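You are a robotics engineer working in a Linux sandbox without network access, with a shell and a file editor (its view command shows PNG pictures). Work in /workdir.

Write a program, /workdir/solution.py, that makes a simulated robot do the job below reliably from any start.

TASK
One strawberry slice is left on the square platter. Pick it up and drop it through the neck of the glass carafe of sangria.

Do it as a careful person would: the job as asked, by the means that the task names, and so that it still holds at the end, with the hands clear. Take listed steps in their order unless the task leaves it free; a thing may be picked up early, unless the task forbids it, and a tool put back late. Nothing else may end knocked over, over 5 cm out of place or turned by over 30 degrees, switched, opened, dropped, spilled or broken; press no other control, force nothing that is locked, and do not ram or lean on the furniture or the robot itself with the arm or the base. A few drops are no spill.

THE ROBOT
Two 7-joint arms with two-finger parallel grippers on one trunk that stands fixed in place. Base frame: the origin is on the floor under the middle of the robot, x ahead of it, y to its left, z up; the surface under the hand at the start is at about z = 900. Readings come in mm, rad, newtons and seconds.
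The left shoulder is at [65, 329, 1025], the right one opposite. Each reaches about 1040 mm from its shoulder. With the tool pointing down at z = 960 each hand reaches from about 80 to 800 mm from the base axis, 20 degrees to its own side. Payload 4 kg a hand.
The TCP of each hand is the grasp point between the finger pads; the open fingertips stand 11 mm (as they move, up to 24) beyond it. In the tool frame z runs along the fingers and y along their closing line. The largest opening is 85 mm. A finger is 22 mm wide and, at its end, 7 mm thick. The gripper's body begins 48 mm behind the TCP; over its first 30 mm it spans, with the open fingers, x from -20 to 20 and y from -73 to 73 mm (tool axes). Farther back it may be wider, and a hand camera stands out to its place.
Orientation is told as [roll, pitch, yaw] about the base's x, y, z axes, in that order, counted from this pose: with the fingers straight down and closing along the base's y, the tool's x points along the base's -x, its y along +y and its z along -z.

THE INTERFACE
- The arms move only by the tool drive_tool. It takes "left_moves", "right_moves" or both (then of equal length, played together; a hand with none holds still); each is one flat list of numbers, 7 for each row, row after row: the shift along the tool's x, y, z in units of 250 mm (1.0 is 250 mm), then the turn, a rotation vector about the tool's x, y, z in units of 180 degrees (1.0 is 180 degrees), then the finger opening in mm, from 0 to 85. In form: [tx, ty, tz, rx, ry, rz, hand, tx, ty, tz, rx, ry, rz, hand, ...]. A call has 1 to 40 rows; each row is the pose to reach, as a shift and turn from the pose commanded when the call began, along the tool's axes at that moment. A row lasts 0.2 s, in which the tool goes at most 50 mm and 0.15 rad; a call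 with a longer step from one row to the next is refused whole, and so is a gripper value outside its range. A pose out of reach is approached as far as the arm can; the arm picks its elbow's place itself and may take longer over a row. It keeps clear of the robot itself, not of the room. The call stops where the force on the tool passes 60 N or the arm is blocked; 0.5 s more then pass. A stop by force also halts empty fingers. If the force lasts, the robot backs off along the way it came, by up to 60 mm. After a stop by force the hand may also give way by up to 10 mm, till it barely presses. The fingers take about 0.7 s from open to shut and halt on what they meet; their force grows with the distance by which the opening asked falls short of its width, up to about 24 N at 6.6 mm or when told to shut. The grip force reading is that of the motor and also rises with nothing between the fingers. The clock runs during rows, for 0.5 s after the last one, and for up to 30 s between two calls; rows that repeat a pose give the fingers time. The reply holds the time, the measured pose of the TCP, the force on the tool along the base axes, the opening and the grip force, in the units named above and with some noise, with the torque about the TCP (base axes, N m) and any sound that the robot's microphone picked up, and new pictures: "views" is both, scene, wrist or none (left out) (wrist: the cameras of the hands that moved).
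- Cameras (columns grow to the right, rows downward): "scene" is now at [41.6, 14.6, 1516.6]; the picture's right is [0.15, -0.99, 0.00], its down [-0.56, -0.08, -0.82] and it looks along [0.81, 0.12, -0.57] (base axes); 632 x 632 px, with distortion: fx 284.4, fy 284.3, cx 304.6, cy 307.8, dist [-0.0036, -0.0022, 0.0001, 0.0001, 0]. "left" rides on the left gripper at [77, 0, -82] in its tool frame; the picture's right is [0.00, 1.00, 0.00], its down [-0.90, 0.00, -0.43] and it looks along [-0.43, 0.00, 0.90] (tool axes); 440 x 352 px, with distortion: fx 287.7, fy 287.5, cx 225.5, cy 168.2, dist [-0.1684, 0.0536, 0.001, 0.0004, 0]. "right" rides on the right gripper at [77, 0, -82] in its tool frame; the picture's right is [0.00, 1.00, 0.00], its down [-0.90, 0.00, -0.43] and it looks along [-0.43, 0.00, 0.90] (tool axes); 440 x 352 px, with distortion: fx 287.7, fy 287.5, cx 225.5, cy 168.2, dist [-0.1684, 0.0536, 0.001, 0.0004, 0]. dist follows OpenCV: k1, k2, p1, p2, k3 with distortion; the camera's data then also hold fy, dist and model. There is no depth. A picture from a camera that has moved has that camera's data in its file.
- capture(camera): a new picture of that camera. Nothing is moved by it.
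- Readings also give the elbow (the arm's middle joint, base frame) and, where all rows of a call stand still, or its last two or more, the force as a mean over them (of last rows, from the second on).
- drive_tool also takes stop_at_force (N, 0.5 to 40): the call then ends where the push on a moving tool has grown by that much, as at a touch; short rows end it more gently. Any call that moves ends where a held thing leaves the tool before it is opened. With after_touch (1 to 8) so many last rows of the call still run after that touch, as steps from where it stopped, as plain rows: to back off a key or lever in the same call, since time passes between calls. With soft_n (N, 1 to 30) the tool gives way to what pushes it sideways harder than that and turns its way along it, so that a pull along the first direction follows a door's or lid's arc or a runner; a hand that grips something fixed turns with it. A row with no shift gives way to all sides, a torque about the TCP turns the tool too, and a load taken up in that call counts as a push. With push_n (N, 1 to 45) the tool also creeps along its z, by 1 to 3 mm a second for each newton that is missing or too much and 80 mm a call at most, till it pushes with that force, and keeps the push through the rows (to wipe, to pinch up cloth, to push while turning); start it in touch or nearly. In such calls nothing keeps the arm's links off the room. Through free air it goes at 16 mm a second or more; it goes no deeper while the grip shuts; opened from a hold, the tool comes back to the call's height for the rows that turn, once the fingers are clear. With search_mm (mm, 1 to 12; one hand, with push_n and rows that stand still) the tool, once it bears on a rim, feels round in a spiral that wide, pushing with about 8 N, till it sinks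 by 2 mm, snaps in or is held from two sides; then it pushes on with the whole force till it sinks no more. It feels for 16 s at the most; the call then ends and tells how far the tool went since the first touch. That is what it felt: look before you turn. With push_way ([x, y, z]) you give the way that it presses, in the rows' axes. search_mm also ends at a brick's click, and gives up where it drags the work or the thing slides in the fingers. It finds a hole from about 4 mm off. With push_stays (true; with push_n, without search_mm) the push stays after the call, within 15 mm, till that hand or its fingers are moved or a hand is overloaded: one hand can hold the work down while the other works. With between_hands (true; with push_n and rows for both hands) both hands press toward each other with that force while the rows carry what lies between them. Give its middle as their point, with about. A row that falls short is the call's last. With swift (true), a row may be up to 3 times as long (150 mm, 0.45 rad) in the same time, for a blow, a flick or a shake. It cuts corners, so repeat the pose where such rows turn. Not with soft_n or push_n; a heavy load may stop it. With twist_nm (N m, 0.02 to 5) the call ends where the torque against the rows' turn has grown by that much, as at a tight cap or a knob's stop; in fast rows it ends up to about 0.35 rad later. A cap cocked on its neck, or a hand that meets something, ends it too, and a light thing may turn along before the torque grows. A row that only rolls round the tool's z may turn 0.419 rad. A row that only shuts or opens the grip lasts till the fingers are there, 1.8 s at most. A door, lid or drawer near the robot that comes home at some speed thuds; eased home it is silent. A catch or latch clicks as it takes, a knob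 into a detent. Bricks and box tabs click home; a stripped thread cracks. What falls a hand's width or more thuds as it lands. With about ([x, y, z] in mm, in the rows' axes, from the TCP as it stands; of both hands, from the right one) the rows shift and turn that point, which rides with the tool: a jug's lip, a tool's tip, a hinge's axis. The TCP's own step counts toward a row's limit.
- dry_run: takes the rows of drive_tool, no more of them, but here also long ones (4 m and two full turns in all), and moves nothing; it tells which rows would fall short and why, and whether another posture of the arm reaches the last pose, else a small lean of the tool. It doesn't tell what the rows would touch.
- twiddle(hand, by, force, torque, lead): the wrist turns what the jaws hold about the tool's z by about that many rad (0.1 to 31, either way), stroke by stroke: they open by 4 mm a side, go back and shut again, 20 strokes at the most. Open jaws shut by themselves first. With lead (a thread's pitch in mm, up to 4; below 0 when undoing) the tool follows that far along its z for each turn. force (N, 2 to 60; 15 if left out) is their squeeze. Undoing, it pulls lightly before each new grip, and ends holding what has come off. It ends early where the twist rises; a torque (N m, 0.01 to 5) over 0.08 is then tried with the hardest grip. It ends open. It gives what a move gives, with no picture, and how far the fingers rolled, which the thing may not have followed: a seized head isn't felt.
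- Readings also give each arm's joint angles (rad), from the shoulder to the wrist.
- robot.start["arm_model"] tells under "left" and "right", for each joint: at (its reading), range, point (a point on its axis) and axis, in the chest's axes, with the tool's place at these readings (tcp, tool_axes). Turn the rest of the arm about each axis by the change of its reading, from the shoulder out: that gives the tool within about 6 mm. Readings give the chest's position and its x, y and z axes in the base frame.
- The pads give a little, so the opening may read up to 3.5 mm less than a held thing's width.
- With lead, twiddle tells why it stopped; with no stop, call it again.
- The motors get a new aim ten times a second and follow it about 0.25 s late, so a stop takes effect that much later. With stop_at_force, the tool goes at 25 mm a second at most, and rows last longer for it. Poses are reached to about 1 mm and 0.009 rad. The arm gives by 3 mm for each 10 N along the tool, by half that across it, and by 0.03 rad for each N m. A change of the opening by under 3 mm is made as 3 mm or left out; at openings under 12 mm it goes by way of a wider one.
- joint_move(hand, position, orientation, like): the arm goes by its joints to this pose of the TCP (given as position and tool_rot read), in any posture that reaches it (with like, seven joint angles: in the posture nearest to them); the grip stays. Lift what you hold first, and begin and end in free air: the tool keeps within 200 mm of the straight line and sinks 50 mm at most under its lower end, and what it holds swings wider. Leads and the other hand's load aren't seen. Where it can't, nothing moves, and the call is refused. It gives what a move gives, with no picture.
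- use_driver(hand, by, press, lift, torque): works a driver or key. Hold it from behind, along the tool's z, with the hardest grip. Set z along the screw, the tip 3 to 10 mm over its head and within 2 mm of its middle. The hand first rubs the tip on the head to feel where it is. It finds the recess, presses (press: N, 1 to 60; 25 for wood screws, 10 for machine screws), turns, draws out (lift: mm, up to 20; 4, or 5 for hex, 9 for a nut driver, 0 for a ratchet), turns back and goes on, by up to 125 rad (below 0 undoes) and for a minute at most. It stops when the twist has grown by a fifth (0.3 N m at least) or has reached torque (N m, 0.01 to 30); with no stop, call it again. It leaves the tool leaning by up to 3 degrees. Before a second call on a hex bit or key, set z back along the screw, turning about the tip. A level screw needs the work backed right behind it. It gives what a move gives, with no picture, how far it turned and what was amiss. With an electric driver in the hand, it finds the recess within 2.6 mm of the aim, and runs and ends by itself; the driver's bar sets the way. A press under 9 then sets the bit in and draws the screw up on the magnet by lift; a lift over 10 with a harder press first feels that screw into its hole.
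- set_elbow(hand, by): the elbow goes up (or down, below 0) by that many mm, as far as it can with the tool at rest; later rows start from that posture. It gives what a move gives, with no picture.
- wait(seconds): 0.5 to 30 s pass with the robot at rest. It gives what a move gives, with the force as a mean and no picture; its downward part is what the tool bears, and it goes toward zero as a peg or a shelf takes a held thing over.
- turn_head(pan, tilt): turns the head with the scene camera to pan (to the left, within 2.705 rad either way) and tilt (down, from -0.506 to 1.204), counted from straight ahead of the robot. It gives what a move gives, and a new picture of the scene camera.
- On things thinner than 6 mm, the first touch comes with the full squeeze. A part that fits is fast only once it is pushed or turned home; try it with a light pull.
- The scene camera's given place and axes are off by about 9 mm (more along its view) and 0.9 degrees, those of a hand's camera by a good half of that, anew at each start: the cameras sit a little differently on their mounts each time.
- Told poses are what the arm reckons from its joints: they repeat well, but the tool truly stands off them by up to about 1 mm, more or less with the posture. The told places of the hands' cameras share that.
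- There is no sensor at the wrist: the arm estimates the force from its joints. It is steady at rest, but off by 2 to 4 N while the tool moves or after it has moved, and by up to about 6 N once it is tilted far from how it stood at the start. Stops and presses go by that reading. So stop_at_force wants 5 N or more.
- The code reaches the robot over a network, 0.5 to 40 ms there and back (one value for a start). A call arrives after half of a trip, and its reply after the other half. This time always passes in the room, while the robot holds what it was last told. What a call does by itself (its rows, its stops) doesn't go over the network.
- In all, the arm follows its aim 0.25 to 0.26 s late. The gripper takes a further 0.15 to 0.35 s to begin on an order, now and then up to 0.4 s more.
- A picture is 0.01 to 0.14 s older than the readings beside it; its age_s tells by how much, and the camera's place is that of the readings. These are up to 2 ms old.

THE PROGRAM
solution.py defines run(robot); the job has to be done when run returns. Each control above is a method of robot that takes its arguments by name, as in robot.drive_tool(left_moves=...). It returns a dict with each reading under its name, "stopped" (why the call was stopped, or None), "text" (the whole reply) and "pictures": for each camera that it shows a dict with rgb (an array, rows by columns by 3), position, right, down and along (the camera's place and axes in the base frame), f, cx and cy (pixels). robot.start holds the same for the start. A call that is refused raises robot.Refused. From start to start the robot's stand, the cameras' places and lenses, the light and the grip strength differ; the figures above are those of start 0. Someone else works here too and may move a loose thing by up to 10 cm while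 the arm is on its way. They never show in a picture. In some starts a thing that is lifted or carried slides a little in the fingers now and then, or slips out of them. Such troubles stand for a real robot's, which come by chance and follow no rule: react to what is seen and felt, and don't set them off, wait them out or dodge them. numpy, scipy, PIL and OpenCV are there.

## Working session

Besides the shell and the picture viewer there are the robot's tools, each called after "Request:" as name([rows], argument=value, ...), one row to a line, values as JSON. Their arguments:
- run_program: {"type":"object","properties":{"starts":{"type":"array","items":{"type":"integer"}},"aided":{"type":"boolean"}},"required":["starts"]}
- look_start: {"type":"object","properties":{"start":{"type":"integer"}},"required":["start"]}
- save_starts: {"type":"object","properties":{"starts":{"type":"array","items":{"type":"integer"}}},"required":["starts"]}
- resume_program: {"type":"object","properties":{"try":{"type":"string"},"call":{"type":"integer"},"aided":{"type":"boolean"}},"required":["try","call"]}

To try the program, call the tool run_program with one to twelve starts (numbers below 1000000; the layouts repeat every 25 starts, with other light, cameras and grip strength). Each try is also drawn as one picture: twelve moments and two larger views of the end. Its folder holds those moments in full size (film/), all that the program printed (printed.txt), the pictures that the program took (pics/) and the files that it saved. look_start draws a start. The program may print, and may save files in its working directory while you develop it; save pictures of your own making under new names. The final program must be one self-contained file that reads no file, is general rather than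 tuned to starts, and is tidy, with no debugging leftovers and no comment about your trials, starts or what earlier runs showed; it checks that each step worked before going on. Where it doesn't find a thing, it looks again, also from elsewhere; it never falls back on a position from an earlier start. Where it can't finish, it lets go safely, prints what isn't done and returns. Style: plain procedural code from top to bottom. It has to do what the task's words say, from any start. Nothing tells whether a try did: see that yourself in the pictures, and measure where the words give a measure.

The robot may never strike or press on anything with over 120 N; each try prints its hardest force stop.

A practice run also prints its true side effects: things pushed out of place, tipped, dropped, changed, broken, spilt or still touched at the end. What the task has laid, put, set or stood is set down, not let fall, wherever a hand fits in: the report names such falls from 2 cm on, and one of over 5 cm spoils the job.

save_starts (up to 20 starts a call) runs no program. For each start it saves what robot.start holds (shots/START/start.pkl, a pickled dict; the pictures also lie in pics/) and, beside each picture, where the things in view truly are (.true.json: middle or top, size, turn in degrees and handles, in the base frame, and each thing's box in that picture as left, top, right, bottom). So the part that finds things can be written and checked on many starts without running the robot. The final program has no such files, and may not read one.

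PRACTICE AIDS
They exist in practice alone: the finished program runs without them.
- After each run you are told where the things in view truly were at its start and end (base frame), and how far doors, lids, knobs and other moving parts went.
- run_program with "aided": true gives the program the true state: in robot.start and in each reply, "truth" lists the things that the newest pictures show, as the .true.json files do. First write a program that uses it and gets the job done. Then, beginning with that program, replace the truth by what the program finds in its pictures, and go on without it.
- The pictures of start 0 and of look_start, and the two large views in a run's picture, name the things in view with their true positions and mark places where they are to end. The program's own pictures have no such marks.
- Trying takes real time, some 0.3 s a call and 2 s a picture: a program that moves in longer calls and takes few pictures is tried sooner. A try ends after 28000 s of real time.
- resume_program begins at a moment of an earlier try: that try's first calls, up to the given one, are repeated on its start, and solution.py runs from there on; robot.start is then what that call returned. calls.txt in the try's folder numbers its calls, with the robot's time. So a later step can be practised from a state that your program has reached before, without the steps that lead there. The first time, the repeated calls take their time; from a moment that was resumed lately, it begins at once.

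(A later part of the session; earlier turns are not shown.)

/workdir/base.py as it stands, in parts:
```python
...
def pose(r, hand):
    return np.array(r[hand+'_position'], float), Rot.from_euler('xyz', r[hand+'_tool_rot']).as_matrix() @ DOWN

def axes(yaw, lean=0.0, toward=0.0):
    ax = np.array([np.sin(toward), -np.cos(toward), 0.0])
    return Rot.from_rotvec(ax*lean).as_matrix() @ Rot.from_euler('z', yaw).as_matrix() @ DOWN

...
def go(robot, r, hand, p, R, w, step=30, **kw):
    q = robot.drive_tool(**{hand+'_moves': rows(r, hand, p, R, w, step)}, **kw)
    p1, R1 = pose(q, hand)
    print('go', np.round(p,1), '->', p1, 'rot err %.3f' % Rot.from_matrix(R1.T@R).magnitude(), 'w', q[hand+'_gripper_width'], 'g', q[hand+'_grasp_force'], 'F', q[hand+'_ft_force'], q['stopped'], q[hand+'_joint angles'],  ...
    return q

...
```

Request:
run_program(starts=[2], aided=true)

```text
start 2: the program ran to its end; ended at 32 s after 21 calls; force stops 0; side effects: none; picture: runs/005_start2/film.png
truly, at the start (base frame, mm): strawberry slice middle [420.0, -2.0, 911.0], turned -90.0 degrees; sangria carafe middle [660.0, 0.0, 1009.0], turned -90.0 degrees; red wine bottle middle [604.0, 320.0, 1049.0], turned -102.0 degrees; brandy cap middle [725.0, -274.0, 1126.0], turned -137.0 degrees; brandy bottle middle [725.0, -274.0, 1017.0], turned -137.0 degrees; wooden spoon middle [552.0, 600.0, 908.0], turned 92.0 degrees; square platter middle [420.0, 0.0, 914.0], turned -90.0 degrees
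truly, at the end (base frame, mm): strawberry slice middle [688.0, 36.0, 1024.0], turned 119.0 degrees; sangria carafe middle [660.0, 0.0, 1009.0], turned -90.0 degrees; strawberry slice middle [665.0, -7.0, 1036.0], turned 117.0 degrees; red wine bottle middle [604.0, 320.0, 1049.0], turned -102.0 degrees; orange slice middle [659.0, 10.0, 1029.0], turned -52.0 degrees; brandy cap middle [725.0, -274.0, 1126.0], turned -137.0 degrees; square platter middle [420.0, 0.0, 914.0], turned -90.0 degrees; brandy bottle middle [725.0, -274.0, 1017.0], turned -137.0 degrees; wooden spoon middle [552.0, 600.0, 908.0], turned 92.0 degrees
truly, parts that move: serving drawer slides from 0 (shut) to 400 (open) mm: 0 at the start, 0 to 0 on the way, 0 at the end
2.9]
25 25.2 0.0 [0.3, 0.2, -1.4] [420.1, -1.8, 932.9]
22 22.3 0.4 [0.3, 0.2, -1.4] [420.1, -1.8, 932.9]
19 20.0 3.5 [-0.1, 0.2, -1.3] [420.1, -1.8, 933.1]
go [420.1  -1.8 973. ] -> [419.8  -2.5 972.8] rot err 0.007 w 20.0 g 3.9 F [1.3, 1.4, -1.3] None [1.428, 0.763, 1.309, 1.492, -0.74, 1.454, 1.475] [112.0, -38.8, 1325.1] t 20.1
go [ 420.   -2. 1200.] -> [ 419.2   -1.6 1199.9] rot err 0.006 w 20.0 g 3.5 F [-2.1, 0.3, -0.7] None [2.063, 0.623, 2.114, 1.595, -0.836, 1.285, 0.483] [-45.2, -102.1, 1363.1] t 22.8
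go [ 590.   -38.7 1200. ] -> [ 590.7  -38.9 1200. ] rot err 0.005 w 20.0 g 3.2 F [-3.1, 1.2, 0.8] None [1.346, 0.572, 1.595, 1.292, -0.948, 1.283, 0.6] [124.0, -105.2, 1375.0] t 24.6
go [ 649.5   -5.8 1200. ] -> [ 649.4   -5.7 1199.8] rot err 0.002 w 20.0 g 4.1 F [-3.7, 0.6, 0.0] None [1.112, 0.684, 1.461, 1.037, -1.045, 1.353, 0.513] [190.2, -92.2, 1346.9] t 25.7
go [ 649.5   -5.8 1165. ] -> [ 649.4   -5.2 1165.6] rot err 0.005 w 20.0 g 3.5 F [-2.6, 0.6, 1.3] None [1.155, 0.693, 1.445, 1.162, -1.054, 1.257, 0.578] [180.0, -84.0, 1344.1] t 26.7
go [ 649.5   -5.8 1135. ] -> [ 649.4   -5.4 1134.7] rot err 0.005 w 20.0 g 3.9 F [-3.4, -0.6, 0.6] None [1.185, 0.717, 1.445, 1.257, -1.087, 1.194, 0.628] [175.9, -73.0, 1337.8] t 27.6
t: 29.6
left_position: [373.7, 335.1, 1129.6]
left_tool_rot: [0.0, 0.0, -0.002]
left_ft_force: [-1.8, -1.2, -0.4]
left_mean force: [-1.71, -1.17, -0.46]
left_moment: [0.27, -0.25, -0.06]
left_gripper_width: 85.3
left_grasp_force: 0.1
left_joint angles: [-1.904, -0.361, -1.354, 1.567, -0.353, 1.649, -2.606]
left_elbow: [101.0, 181.0, 1416.1]
right_position: [649.4, -5.4, 1134.7]
right_tool_rot: [-0.002, 0.642, -2.642]
right_ft_force: [-3.3, -0.5, 0.8]
right_mean force: [-3.33, -0.51, 0.79]
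right_moment: [0.04, -0.5, 0.13]
right_gripper_width: 36.5
right_grasp_force: 0.1
right_joint angles: [1.185, 0.717, 1.445, 1.255, -1.087, 1.194, 0.627]
right_elbow: [175.9, -73.0, 1337.8]
right joints allow a turn about the tool's z of: [3.665, -3.491]
chest position: [0.0, -0.2, 1024.7]
chest axes: [[1.0, 0.0, 0.0], [0.0, 1.0, 0.0], [0.0, 0.0, 1.0]]
head pan, tilt: [0.002, 0.798]
go [ 649.5   -5.8 1200. ] -> [ 649.3   -6.3 1200.7] rot err 0.004 w 36.5 g 0.1 F [-3.4, 0.1, -0.4] None [1.108, 0.684, 1.461, 1.035, -1.049, 1.356, 0.517] [191.0, -92.9, 1347.0] t 30.7
go [ 502.5  -87.1 1220. ] -> [ 502.5  -86.9 1219.8] rot err 0.004 w 85.3 g 0.0 F [-1.5, 0.9, -1.0] None [1.78, 0.443, 1.963, 1.511, -0.796, 1.269, 0.642] [35.1, -145.2, 1402.0] t 32.4
```

```bash
cd /workdir; grep -v '^left\|^chest\|^head' runs/005_start2/printed.txt | head -40; cat > sheet.py <<'E'
import sys,glob,cv2,numpy as np
d,cam=sys.argv[1],sys.argv[2]; cols=int(sys.argv[3]) if len(sys.argv)>3 else 4
fs=sorted(glob.glob(f'{d}/pics/*_{cam}.png'))
if len(sys.argv)>4: fs=[f for f in fs if int(sys.argv[4])<=int(f.split('/')[-1][:3])<=int(sys.argv[5])]
ims=[]
for f in fs:
    im=cv2.imread(f)
    if cam=='scene': im=im[100:480,150:520].copy()
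    cv2.putText(im,f.split('/')[-1][:3],(5,18),0,.6,(0,255,255),2); ims.append(im)
while len(ims)%cols: ims.append(ims[0]*0)
cv2.imwrite(f'sheet_{cam}.png',np.vstack([np.hstack(ims[i:i+cols]) for i in range(0,len(ims),cols)]))
E
python3 sheet.py runs/005_start2 right 4;python3 sheet.py runs/005_start2 scene 5
```

```text
t: 5.1
right_position: [420.4, -42.0, 1099.6]
right_tool_rot: [-0.005, 0.0, -1.566]
right_ft_force: [-1.3, -0.7, -0.9]
right_moment: [0.04, -0.28, 0.17]
right_gripper_width: 85.3
right_grasp_force: 0.0
right_joint angles: [1.391, 0.604, 1.386, 1.271, -0.599, 1.719, 1.433]
right_elbow: [113.9, -92.1, 1368.1]
go [ 420.   -2. 1080.] -> [ 419.8   -2.  1080.1] rot err 0.004 w 42.0 g 0.0 F [-0.1, -0.2, 1.0] None [1.403, 0.668, 1.361, 1.237, -0.66, 1.703, 1.368] [115.0, -69.9, 1351.0] t 6.5
go [ 420.   -2. 1000.] -> [420.5  -2.  999.8] rot err 0.003 w 42.0 g 0.0 F [0.2, 0.9, 0.0] None [1.433, 0.742, 1.339, 1.438, -0.717, 1.515, 1.445] [110.0, -45.9, 1331.2] t 7.7
go [420.  -2. 945.] -> [420.   -1.8 945.8] rot err 0.004 w 42.0 g 0.1 F [-0.3, 1.2, 0.5] None [1.433, 0.798, 1.3, 1.546, -0.777, 1.396, 1.496] [112.2, -29.0, 1314.0] t 8.6
go [420.  -2. 922.] -> [420.3  -1.9 929.5] rot err 0.005 w 42.3 g 0.3 F [-0.8, 0.5, 1.4] stopped in row 11 (right hand): the force on the tool changed by as much as was asked; the commanded pose now lies on the row's line, as far along as the tool got [1.424, 0.81, 1.274, 1.573, -0.789, 1.354, 1.515] [114.9, -26.0, 1310.0] t 11.4
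t: 11.4
right_position: [420.3, -1.9, 929.5]
right_tool_rot: [0.002, 0.0, -1.566]
right_ft_force: [-0.8, 0.5, 1.4]
right_moment: [-0.16, -0.07, 0.11]
right_gripper_width: 42.3
right_grasp_force: 0.3
right_joint angles: [1.424, 0.81, 1.274, 1.573, -0.789, 1.354, 1.515]
right_elbow: [114.9, -26.0, 1310.0]
right joints allow a turn about the tool's z of: [4.887, -3.142]
stopped in row 11 (right hand): the force on the tool changed by as much as was asked; the commanded pose now lies on the row's line, as far along as the tool got
go [420.3  -1.9 932.5] -> [420.1  -1.8 933. ] rot err 0.004 w 42.0 g 0.0 F [0.4, 0.2, -1.4] None [1.428, 0.806, 1.278, 1.567, -0.785, 1.361, 1.503] [114.2, -26.9, 1312.1] t 12.1
32 31.9 0.0 [0.3, 0.2, -1.5] [420.1, -1.8, 932.9]
28 28.1 0.1 [0.3, 0.2, -1.5] [420.1, -1.8, 932.9]
25 25.2 0.0 [0.3, 0.2, -1.4] [420.1, -1.8, 932.9]
22 22.3 0.4 [0.3, 0.2, -1.4] [420.1, -1.8, 932.9]
19 20.0 3.5 [-0.1, 0.2, -1.3] [420.1, -1.8, 933.1]
go [420.1  -1.8 973. ] -> [419.8  -2.5 972.8] rot err 0.007 w 20.0 g 3.9 F [1.3, 1.4, -1.3] None [1.428, 0.763, 1.309, 1.492, -0.74, 1.454, 1.475] [112.0, -38.8, 1325.1] t 20.1
go [ 420.   -2. 1200.] -> [ 419.2   -1.6 1199.9] rot err 0.006 w 20.0 g 3.5 F [-2.1, 0.3, -0.7] None [2.063, 0.623, 2.114, 1.595, -0.836, 1.285, 0.483] [-45.2, -102.1, 1363.1] t 22.8
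go [ 590.   -38.7 1200. ] -> [ 590.7  -38.9 1200. ] rot err 0.005 w 20.0 g 3.2 F [-3.1, 1.2, 0.8] None [1.346, 0.572, 1.595, 1.292, -0.948, 1.283, 0.6] [124.0, -105.2, 1375.0] t 24.6
go [ 649.5   -5.8 1200. ] -> [ 649.4   -5.7 1199.8] rot err 0.002 w 20.0 g 4.1 F [-3.7, 0.6, 0.0] None [1.112, 0.684, 1.461, 1.037, -1.045, 1.353, 0.513] [190.2, -92.2, 1346.9] t 25.7
go [ 649.5   -5.8 1165. ] -> [ 649.4   -5.2 1165.6] rot err 0.005 w 20.0 g 3.5 F [-2.6, 0.6, 1.3] None [1.155, 0.693, 1.445, 1.162, -1.054, 1.257, 0.578] [180.0, -84.0, 1344.1] t 26.7
go [ 649.5   -5.8 1135. ] -> [ 649.4   -5.4 1134.7] rot err 0.005 w 20.0 g 3.9 F [-3.4, -0.6, 0.6] None [1.185, 0.717, 1.445, 1.257, -1.087, 1.194, 0.628] [175.9, -73.0, 1337.8] t 27.6
t: 29.6
right_position: [649.4, -5.4, 1134.7]
right_tool_rot: [-0.002, 0.642, -2.642]
right_ft_force: [-3.3, -0.5, 0.8]
```

View /workdir/sheet_right.png

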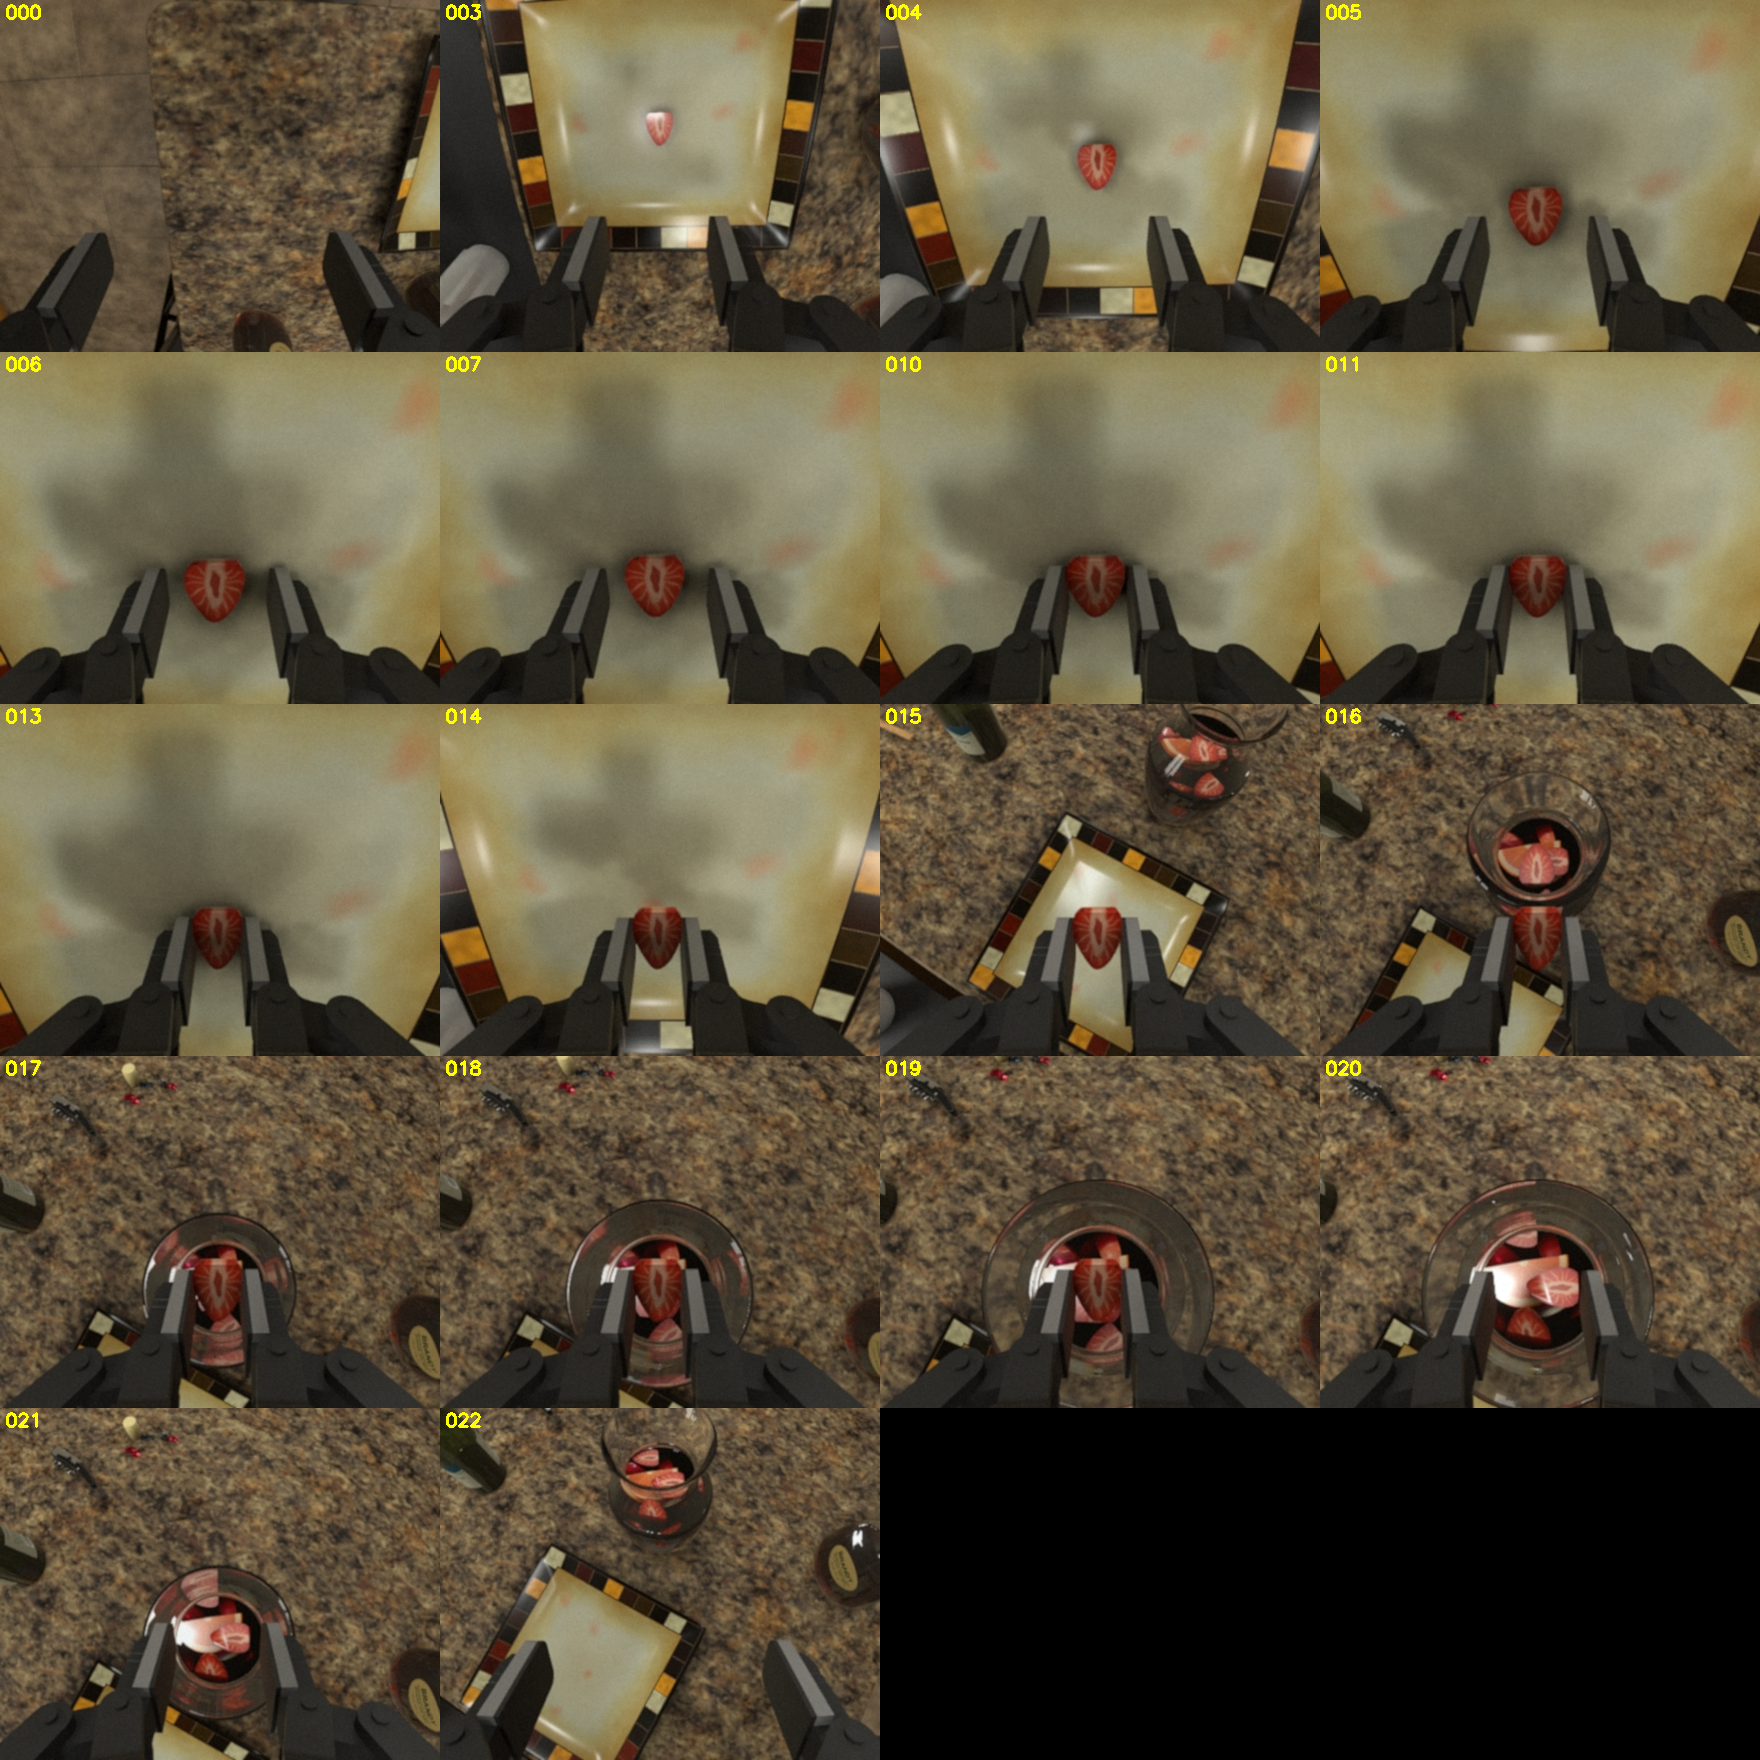

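View /workdir/sheet_scene.png

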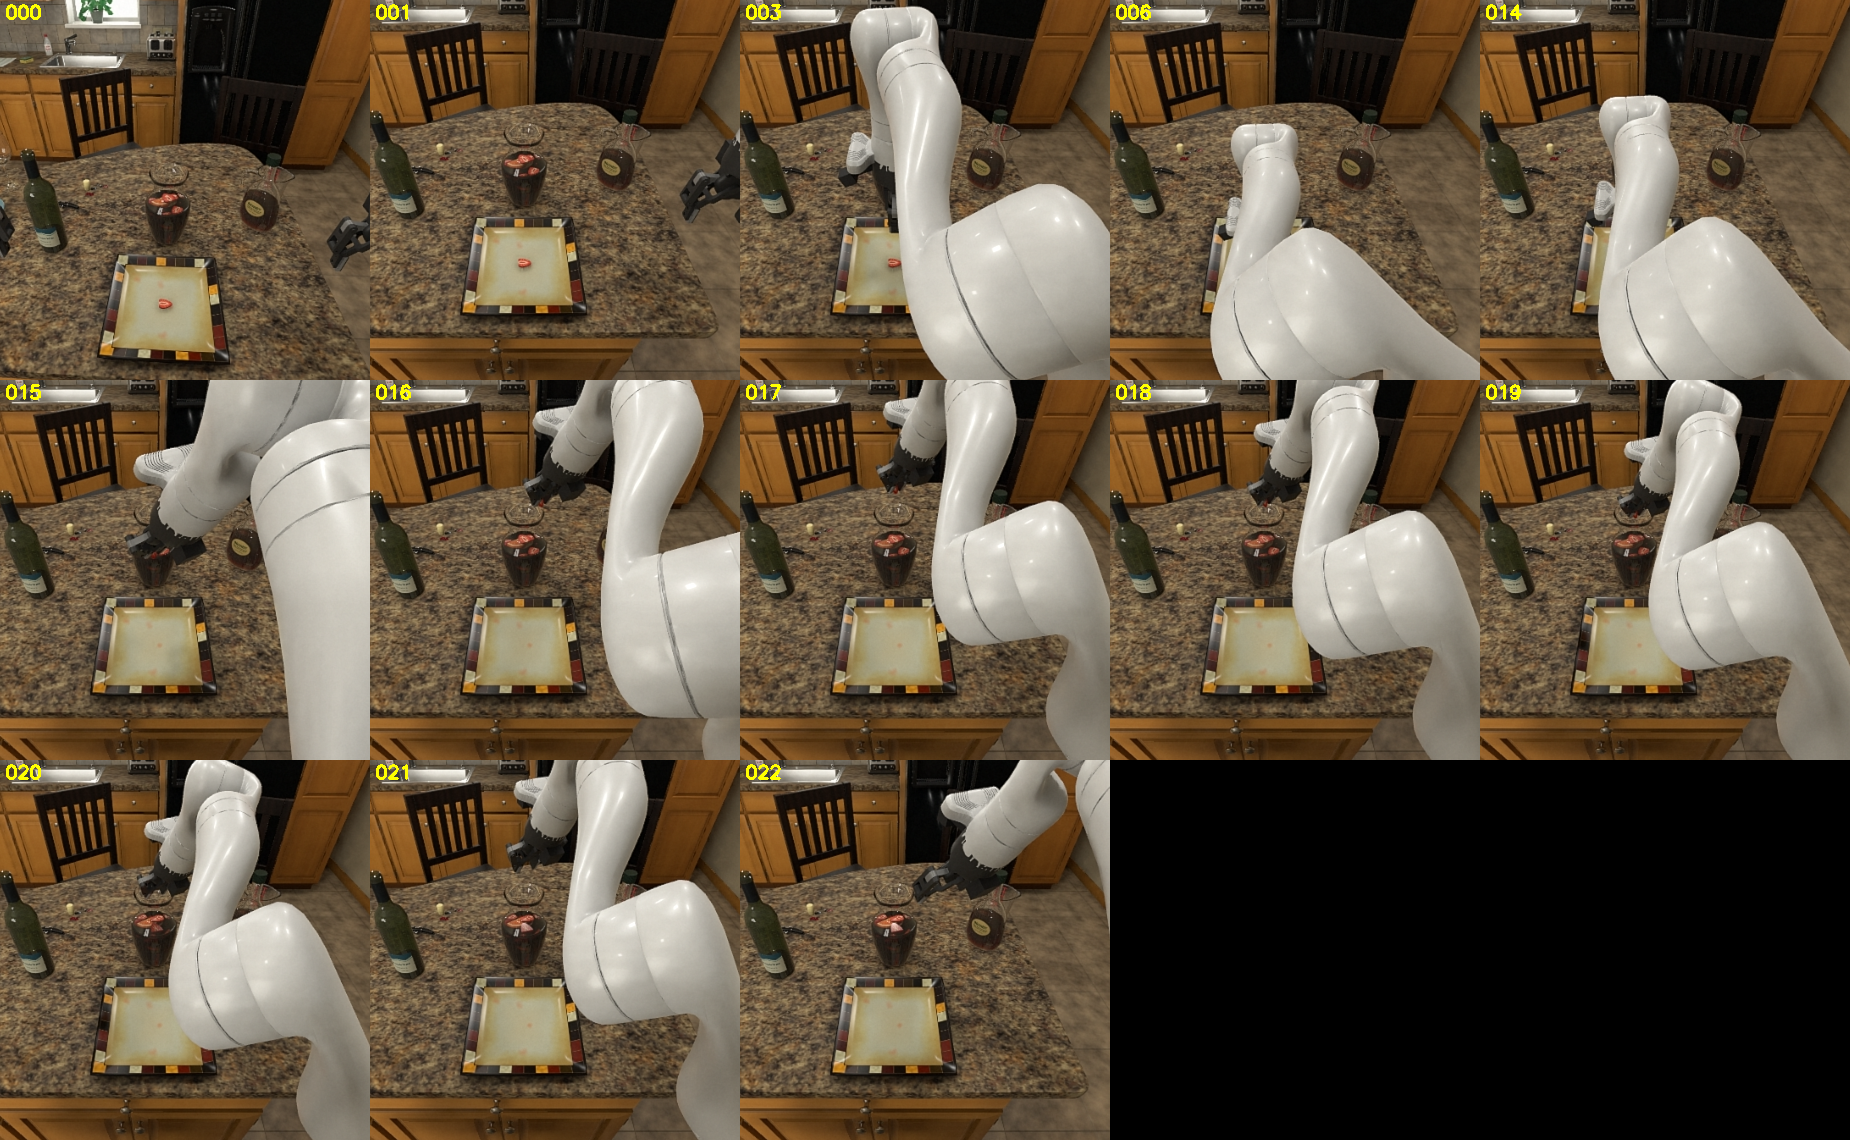

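```bash
cd /workdir; python3 - <<'E'
import cv2,numpy as np
a=cv2.imread('runs/005_start2/pics/005_right.png')[170:352,110:330]
b=cv2.imread('runs/005_start2/pics/016_right.png')[50:232,110:330]
g=lambda a:cv2.resize((255*(a/255.)**0.7).astype(np.uint8),None,fx=4,fy=4,interpolation=cv2.INTER_CUBIC)
cv2.imwrite('z.png',np.hstack([g(a),g(b)]))
E
cat runs/005_start2/pics/005_right.json; ls runs/005_start2/pics | head -20
```

```text
{"position": [420.0, 74.5, 1026.8], "right": [1.0, -0.0034, 0.0017], "down": [-0.0038, -0.9032, 0.4292], "along": [-0.0, -0.4292, -0.9032], "f": 287.7, "cx": 225.5, "cy": 168.2, "fy": 287.5, "dist": [-0.1684, 0.0536, 0.001, 0.0004, 0], "model": "radial", "age_s": 0.023}000_left.json
000_left.png
000_right.json
000_right.png
000_scene.json
000_scene.png
001_scene.json
001_scene.png
003_right.json
003_right.png
003_scene.json
003_scene.png
004_right.json
004_right.png
005_right.json
005_right.png
006_right.json
006_right.png
006_scene.json
006_scene.png
```

View /workdir/z.png

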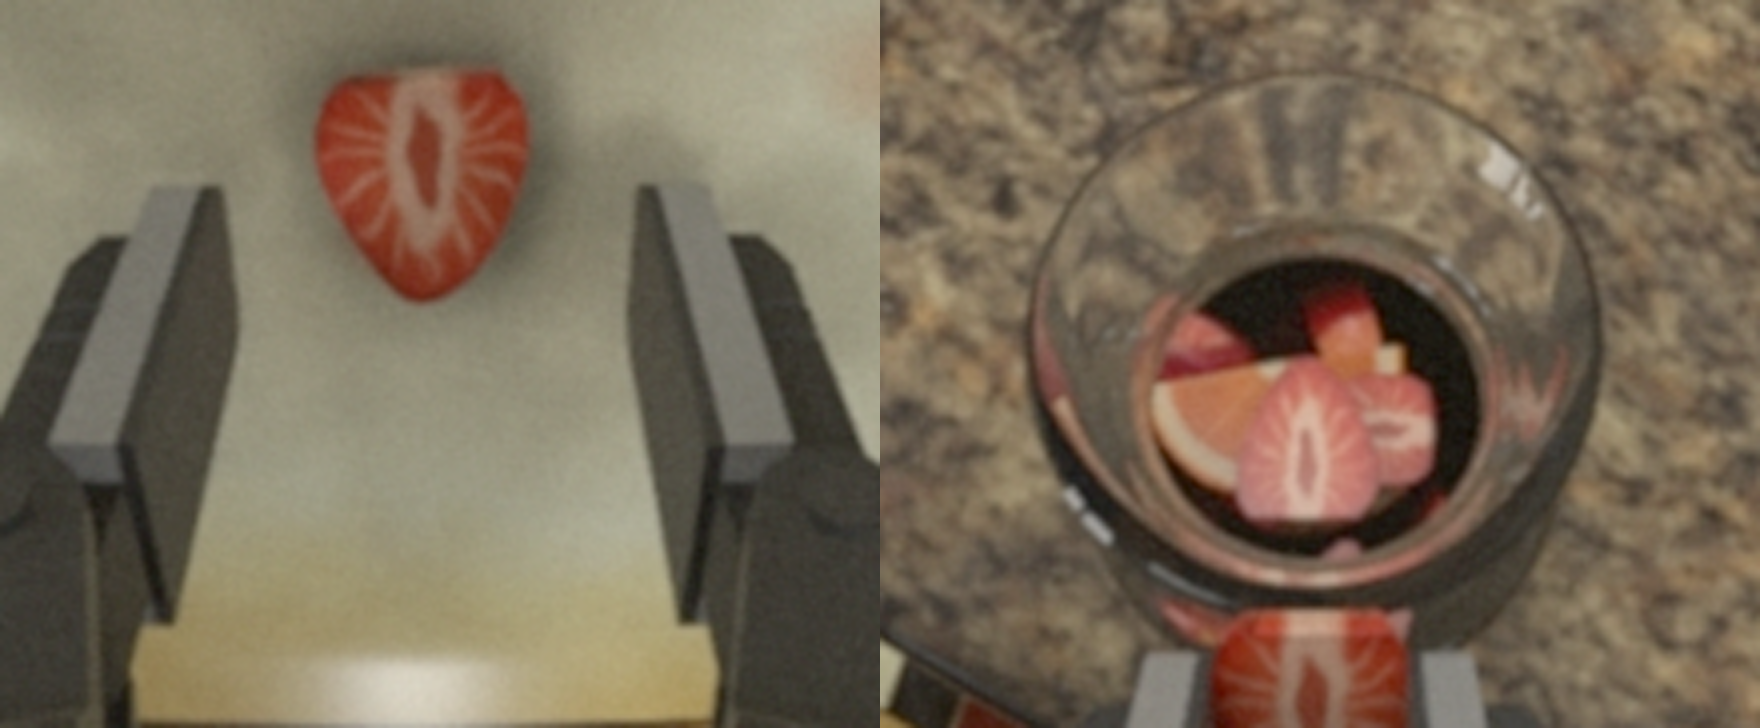

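```bash
cd /workdir; cat base.py > solution.py; cat >> solution.py <<'E'
import json
LOG = []
def note(r, tag):
    t = [(x['name'], x['centre'], x.get('yaw'), x.get('tilt')) for x in r.get('truth', []) if x['name'] in ('strawberry slice', 'sangria carafe', 'square platter')]
    LOG.append(dict(tag=tag, t=r['t'], truth=t, p=r['right_position'], rot=r['right_tool_rot'], w=r['right_gripper_width'], g=r['right_grasp_force'], F=r['right_ft_force'], cam=[float(v) for v in r['pictures']['right']['position']] if 'right' in r['pictures'] else None))
    json.dump(LOG, open('log.json', 'w'))
    print('   ', tag, t)
def near(r, name, old):
    c = [x['centre'] for x in r.get('truth', []) if x['name'] == name and abs(x['centre'][2]-old[2]) < 30]
    return np.array(min(c, key=lambda v: np.linalg.norm(v-old)), float) if c else old

def run(robot):
    T = {t['name']: t for t in robot.start['truth']}
    s = np.array(T['strawberry slice']['centre']); c = np.array(T['sangria carafe']['centre'])
    h = 'right'
    r = robot.turn_head(pan=0.0, tilt=0.8); note(r, 'head')
    q = r[h+'_joint angles']
    like = [-2.2,-.5,-.4,1.4,-.2,1.5,0.6] if q[0]+q[2] < 0 else [1.1,.5,2.3,1.4,-.3,1.5,0.6]
    R = axes(-np.pi/2)
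    r = robot.joint_move(hand=h, position=[s[0], s[1]-40, 1130], orientation=[0,0,-np.pi/2], like=like)
    for z in (1100, 1000, 950):
        r = go(robot, r, h, [s[0], s[1], z], R, 42, views='wrist'); note(r, 'hover%d'%z)
        s = near(r, 'strawberry slice', s)
    r = go(robot, r, h, [s[0], s[1], 945], R, 42)
    r = go(robot, r, h, [s[0], s[1], 922], R, 42, step=2, stop_at_force=6)
    p, _ = pose(r, h)
    r = go(robot, r, h, p+[0,0,2.5], R, 42, views='wrist'); note(r, 'low')
    p, _ = pose(r, h)
    for w in (25, 22, 19):
        r = robot.drive_tool(right_moves=[0,0,0,0,0,0,w]*3)
        print(w, r[h+'_gripper_width'], r[h+'_grasp_force'], r[h+'_ft_force'], r[h+'_position'])
    r = go(robot, r, h, p+[0,0,40], R, w, step=10, views='wrist'); note(r, 'lift')
    az = np.arctan2(c[1]+329, c[0]-65)
    u = np.array([np.cos(az), np.sin(az), 0])
    R = axes(np.pi+az, 0.64, az)
    r = go(robot, r, h, [s[0]+60, s[1], 1190], R, w, views='both'); note(r, 'up')
    for back, z in ((80, 1190), (45, 1175), (12, 1165), (12, 1133)):
        c = near(r, 'sangria carafe', c)
        r = go(robot, r, h, c*[1,1,0]-back*u+[0,0,z], R, w, views='wrist'); note(r, 'carafe%d'%z)
    r = robot.drive_tool(right_moves=[0,0,0,0,0,0,34]*5, views='wrist'); note(r, 'open')
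    r = go(robot, r, h, c*[1,1,0]-12*u+[0,0,1190], R, 34)
    r = go(robot, r, h, c*[1,1,0]-150*u+[0,0,1200], R, 34, views='wrist'); note(r, 'end')
E
```

```text
(no output)
```

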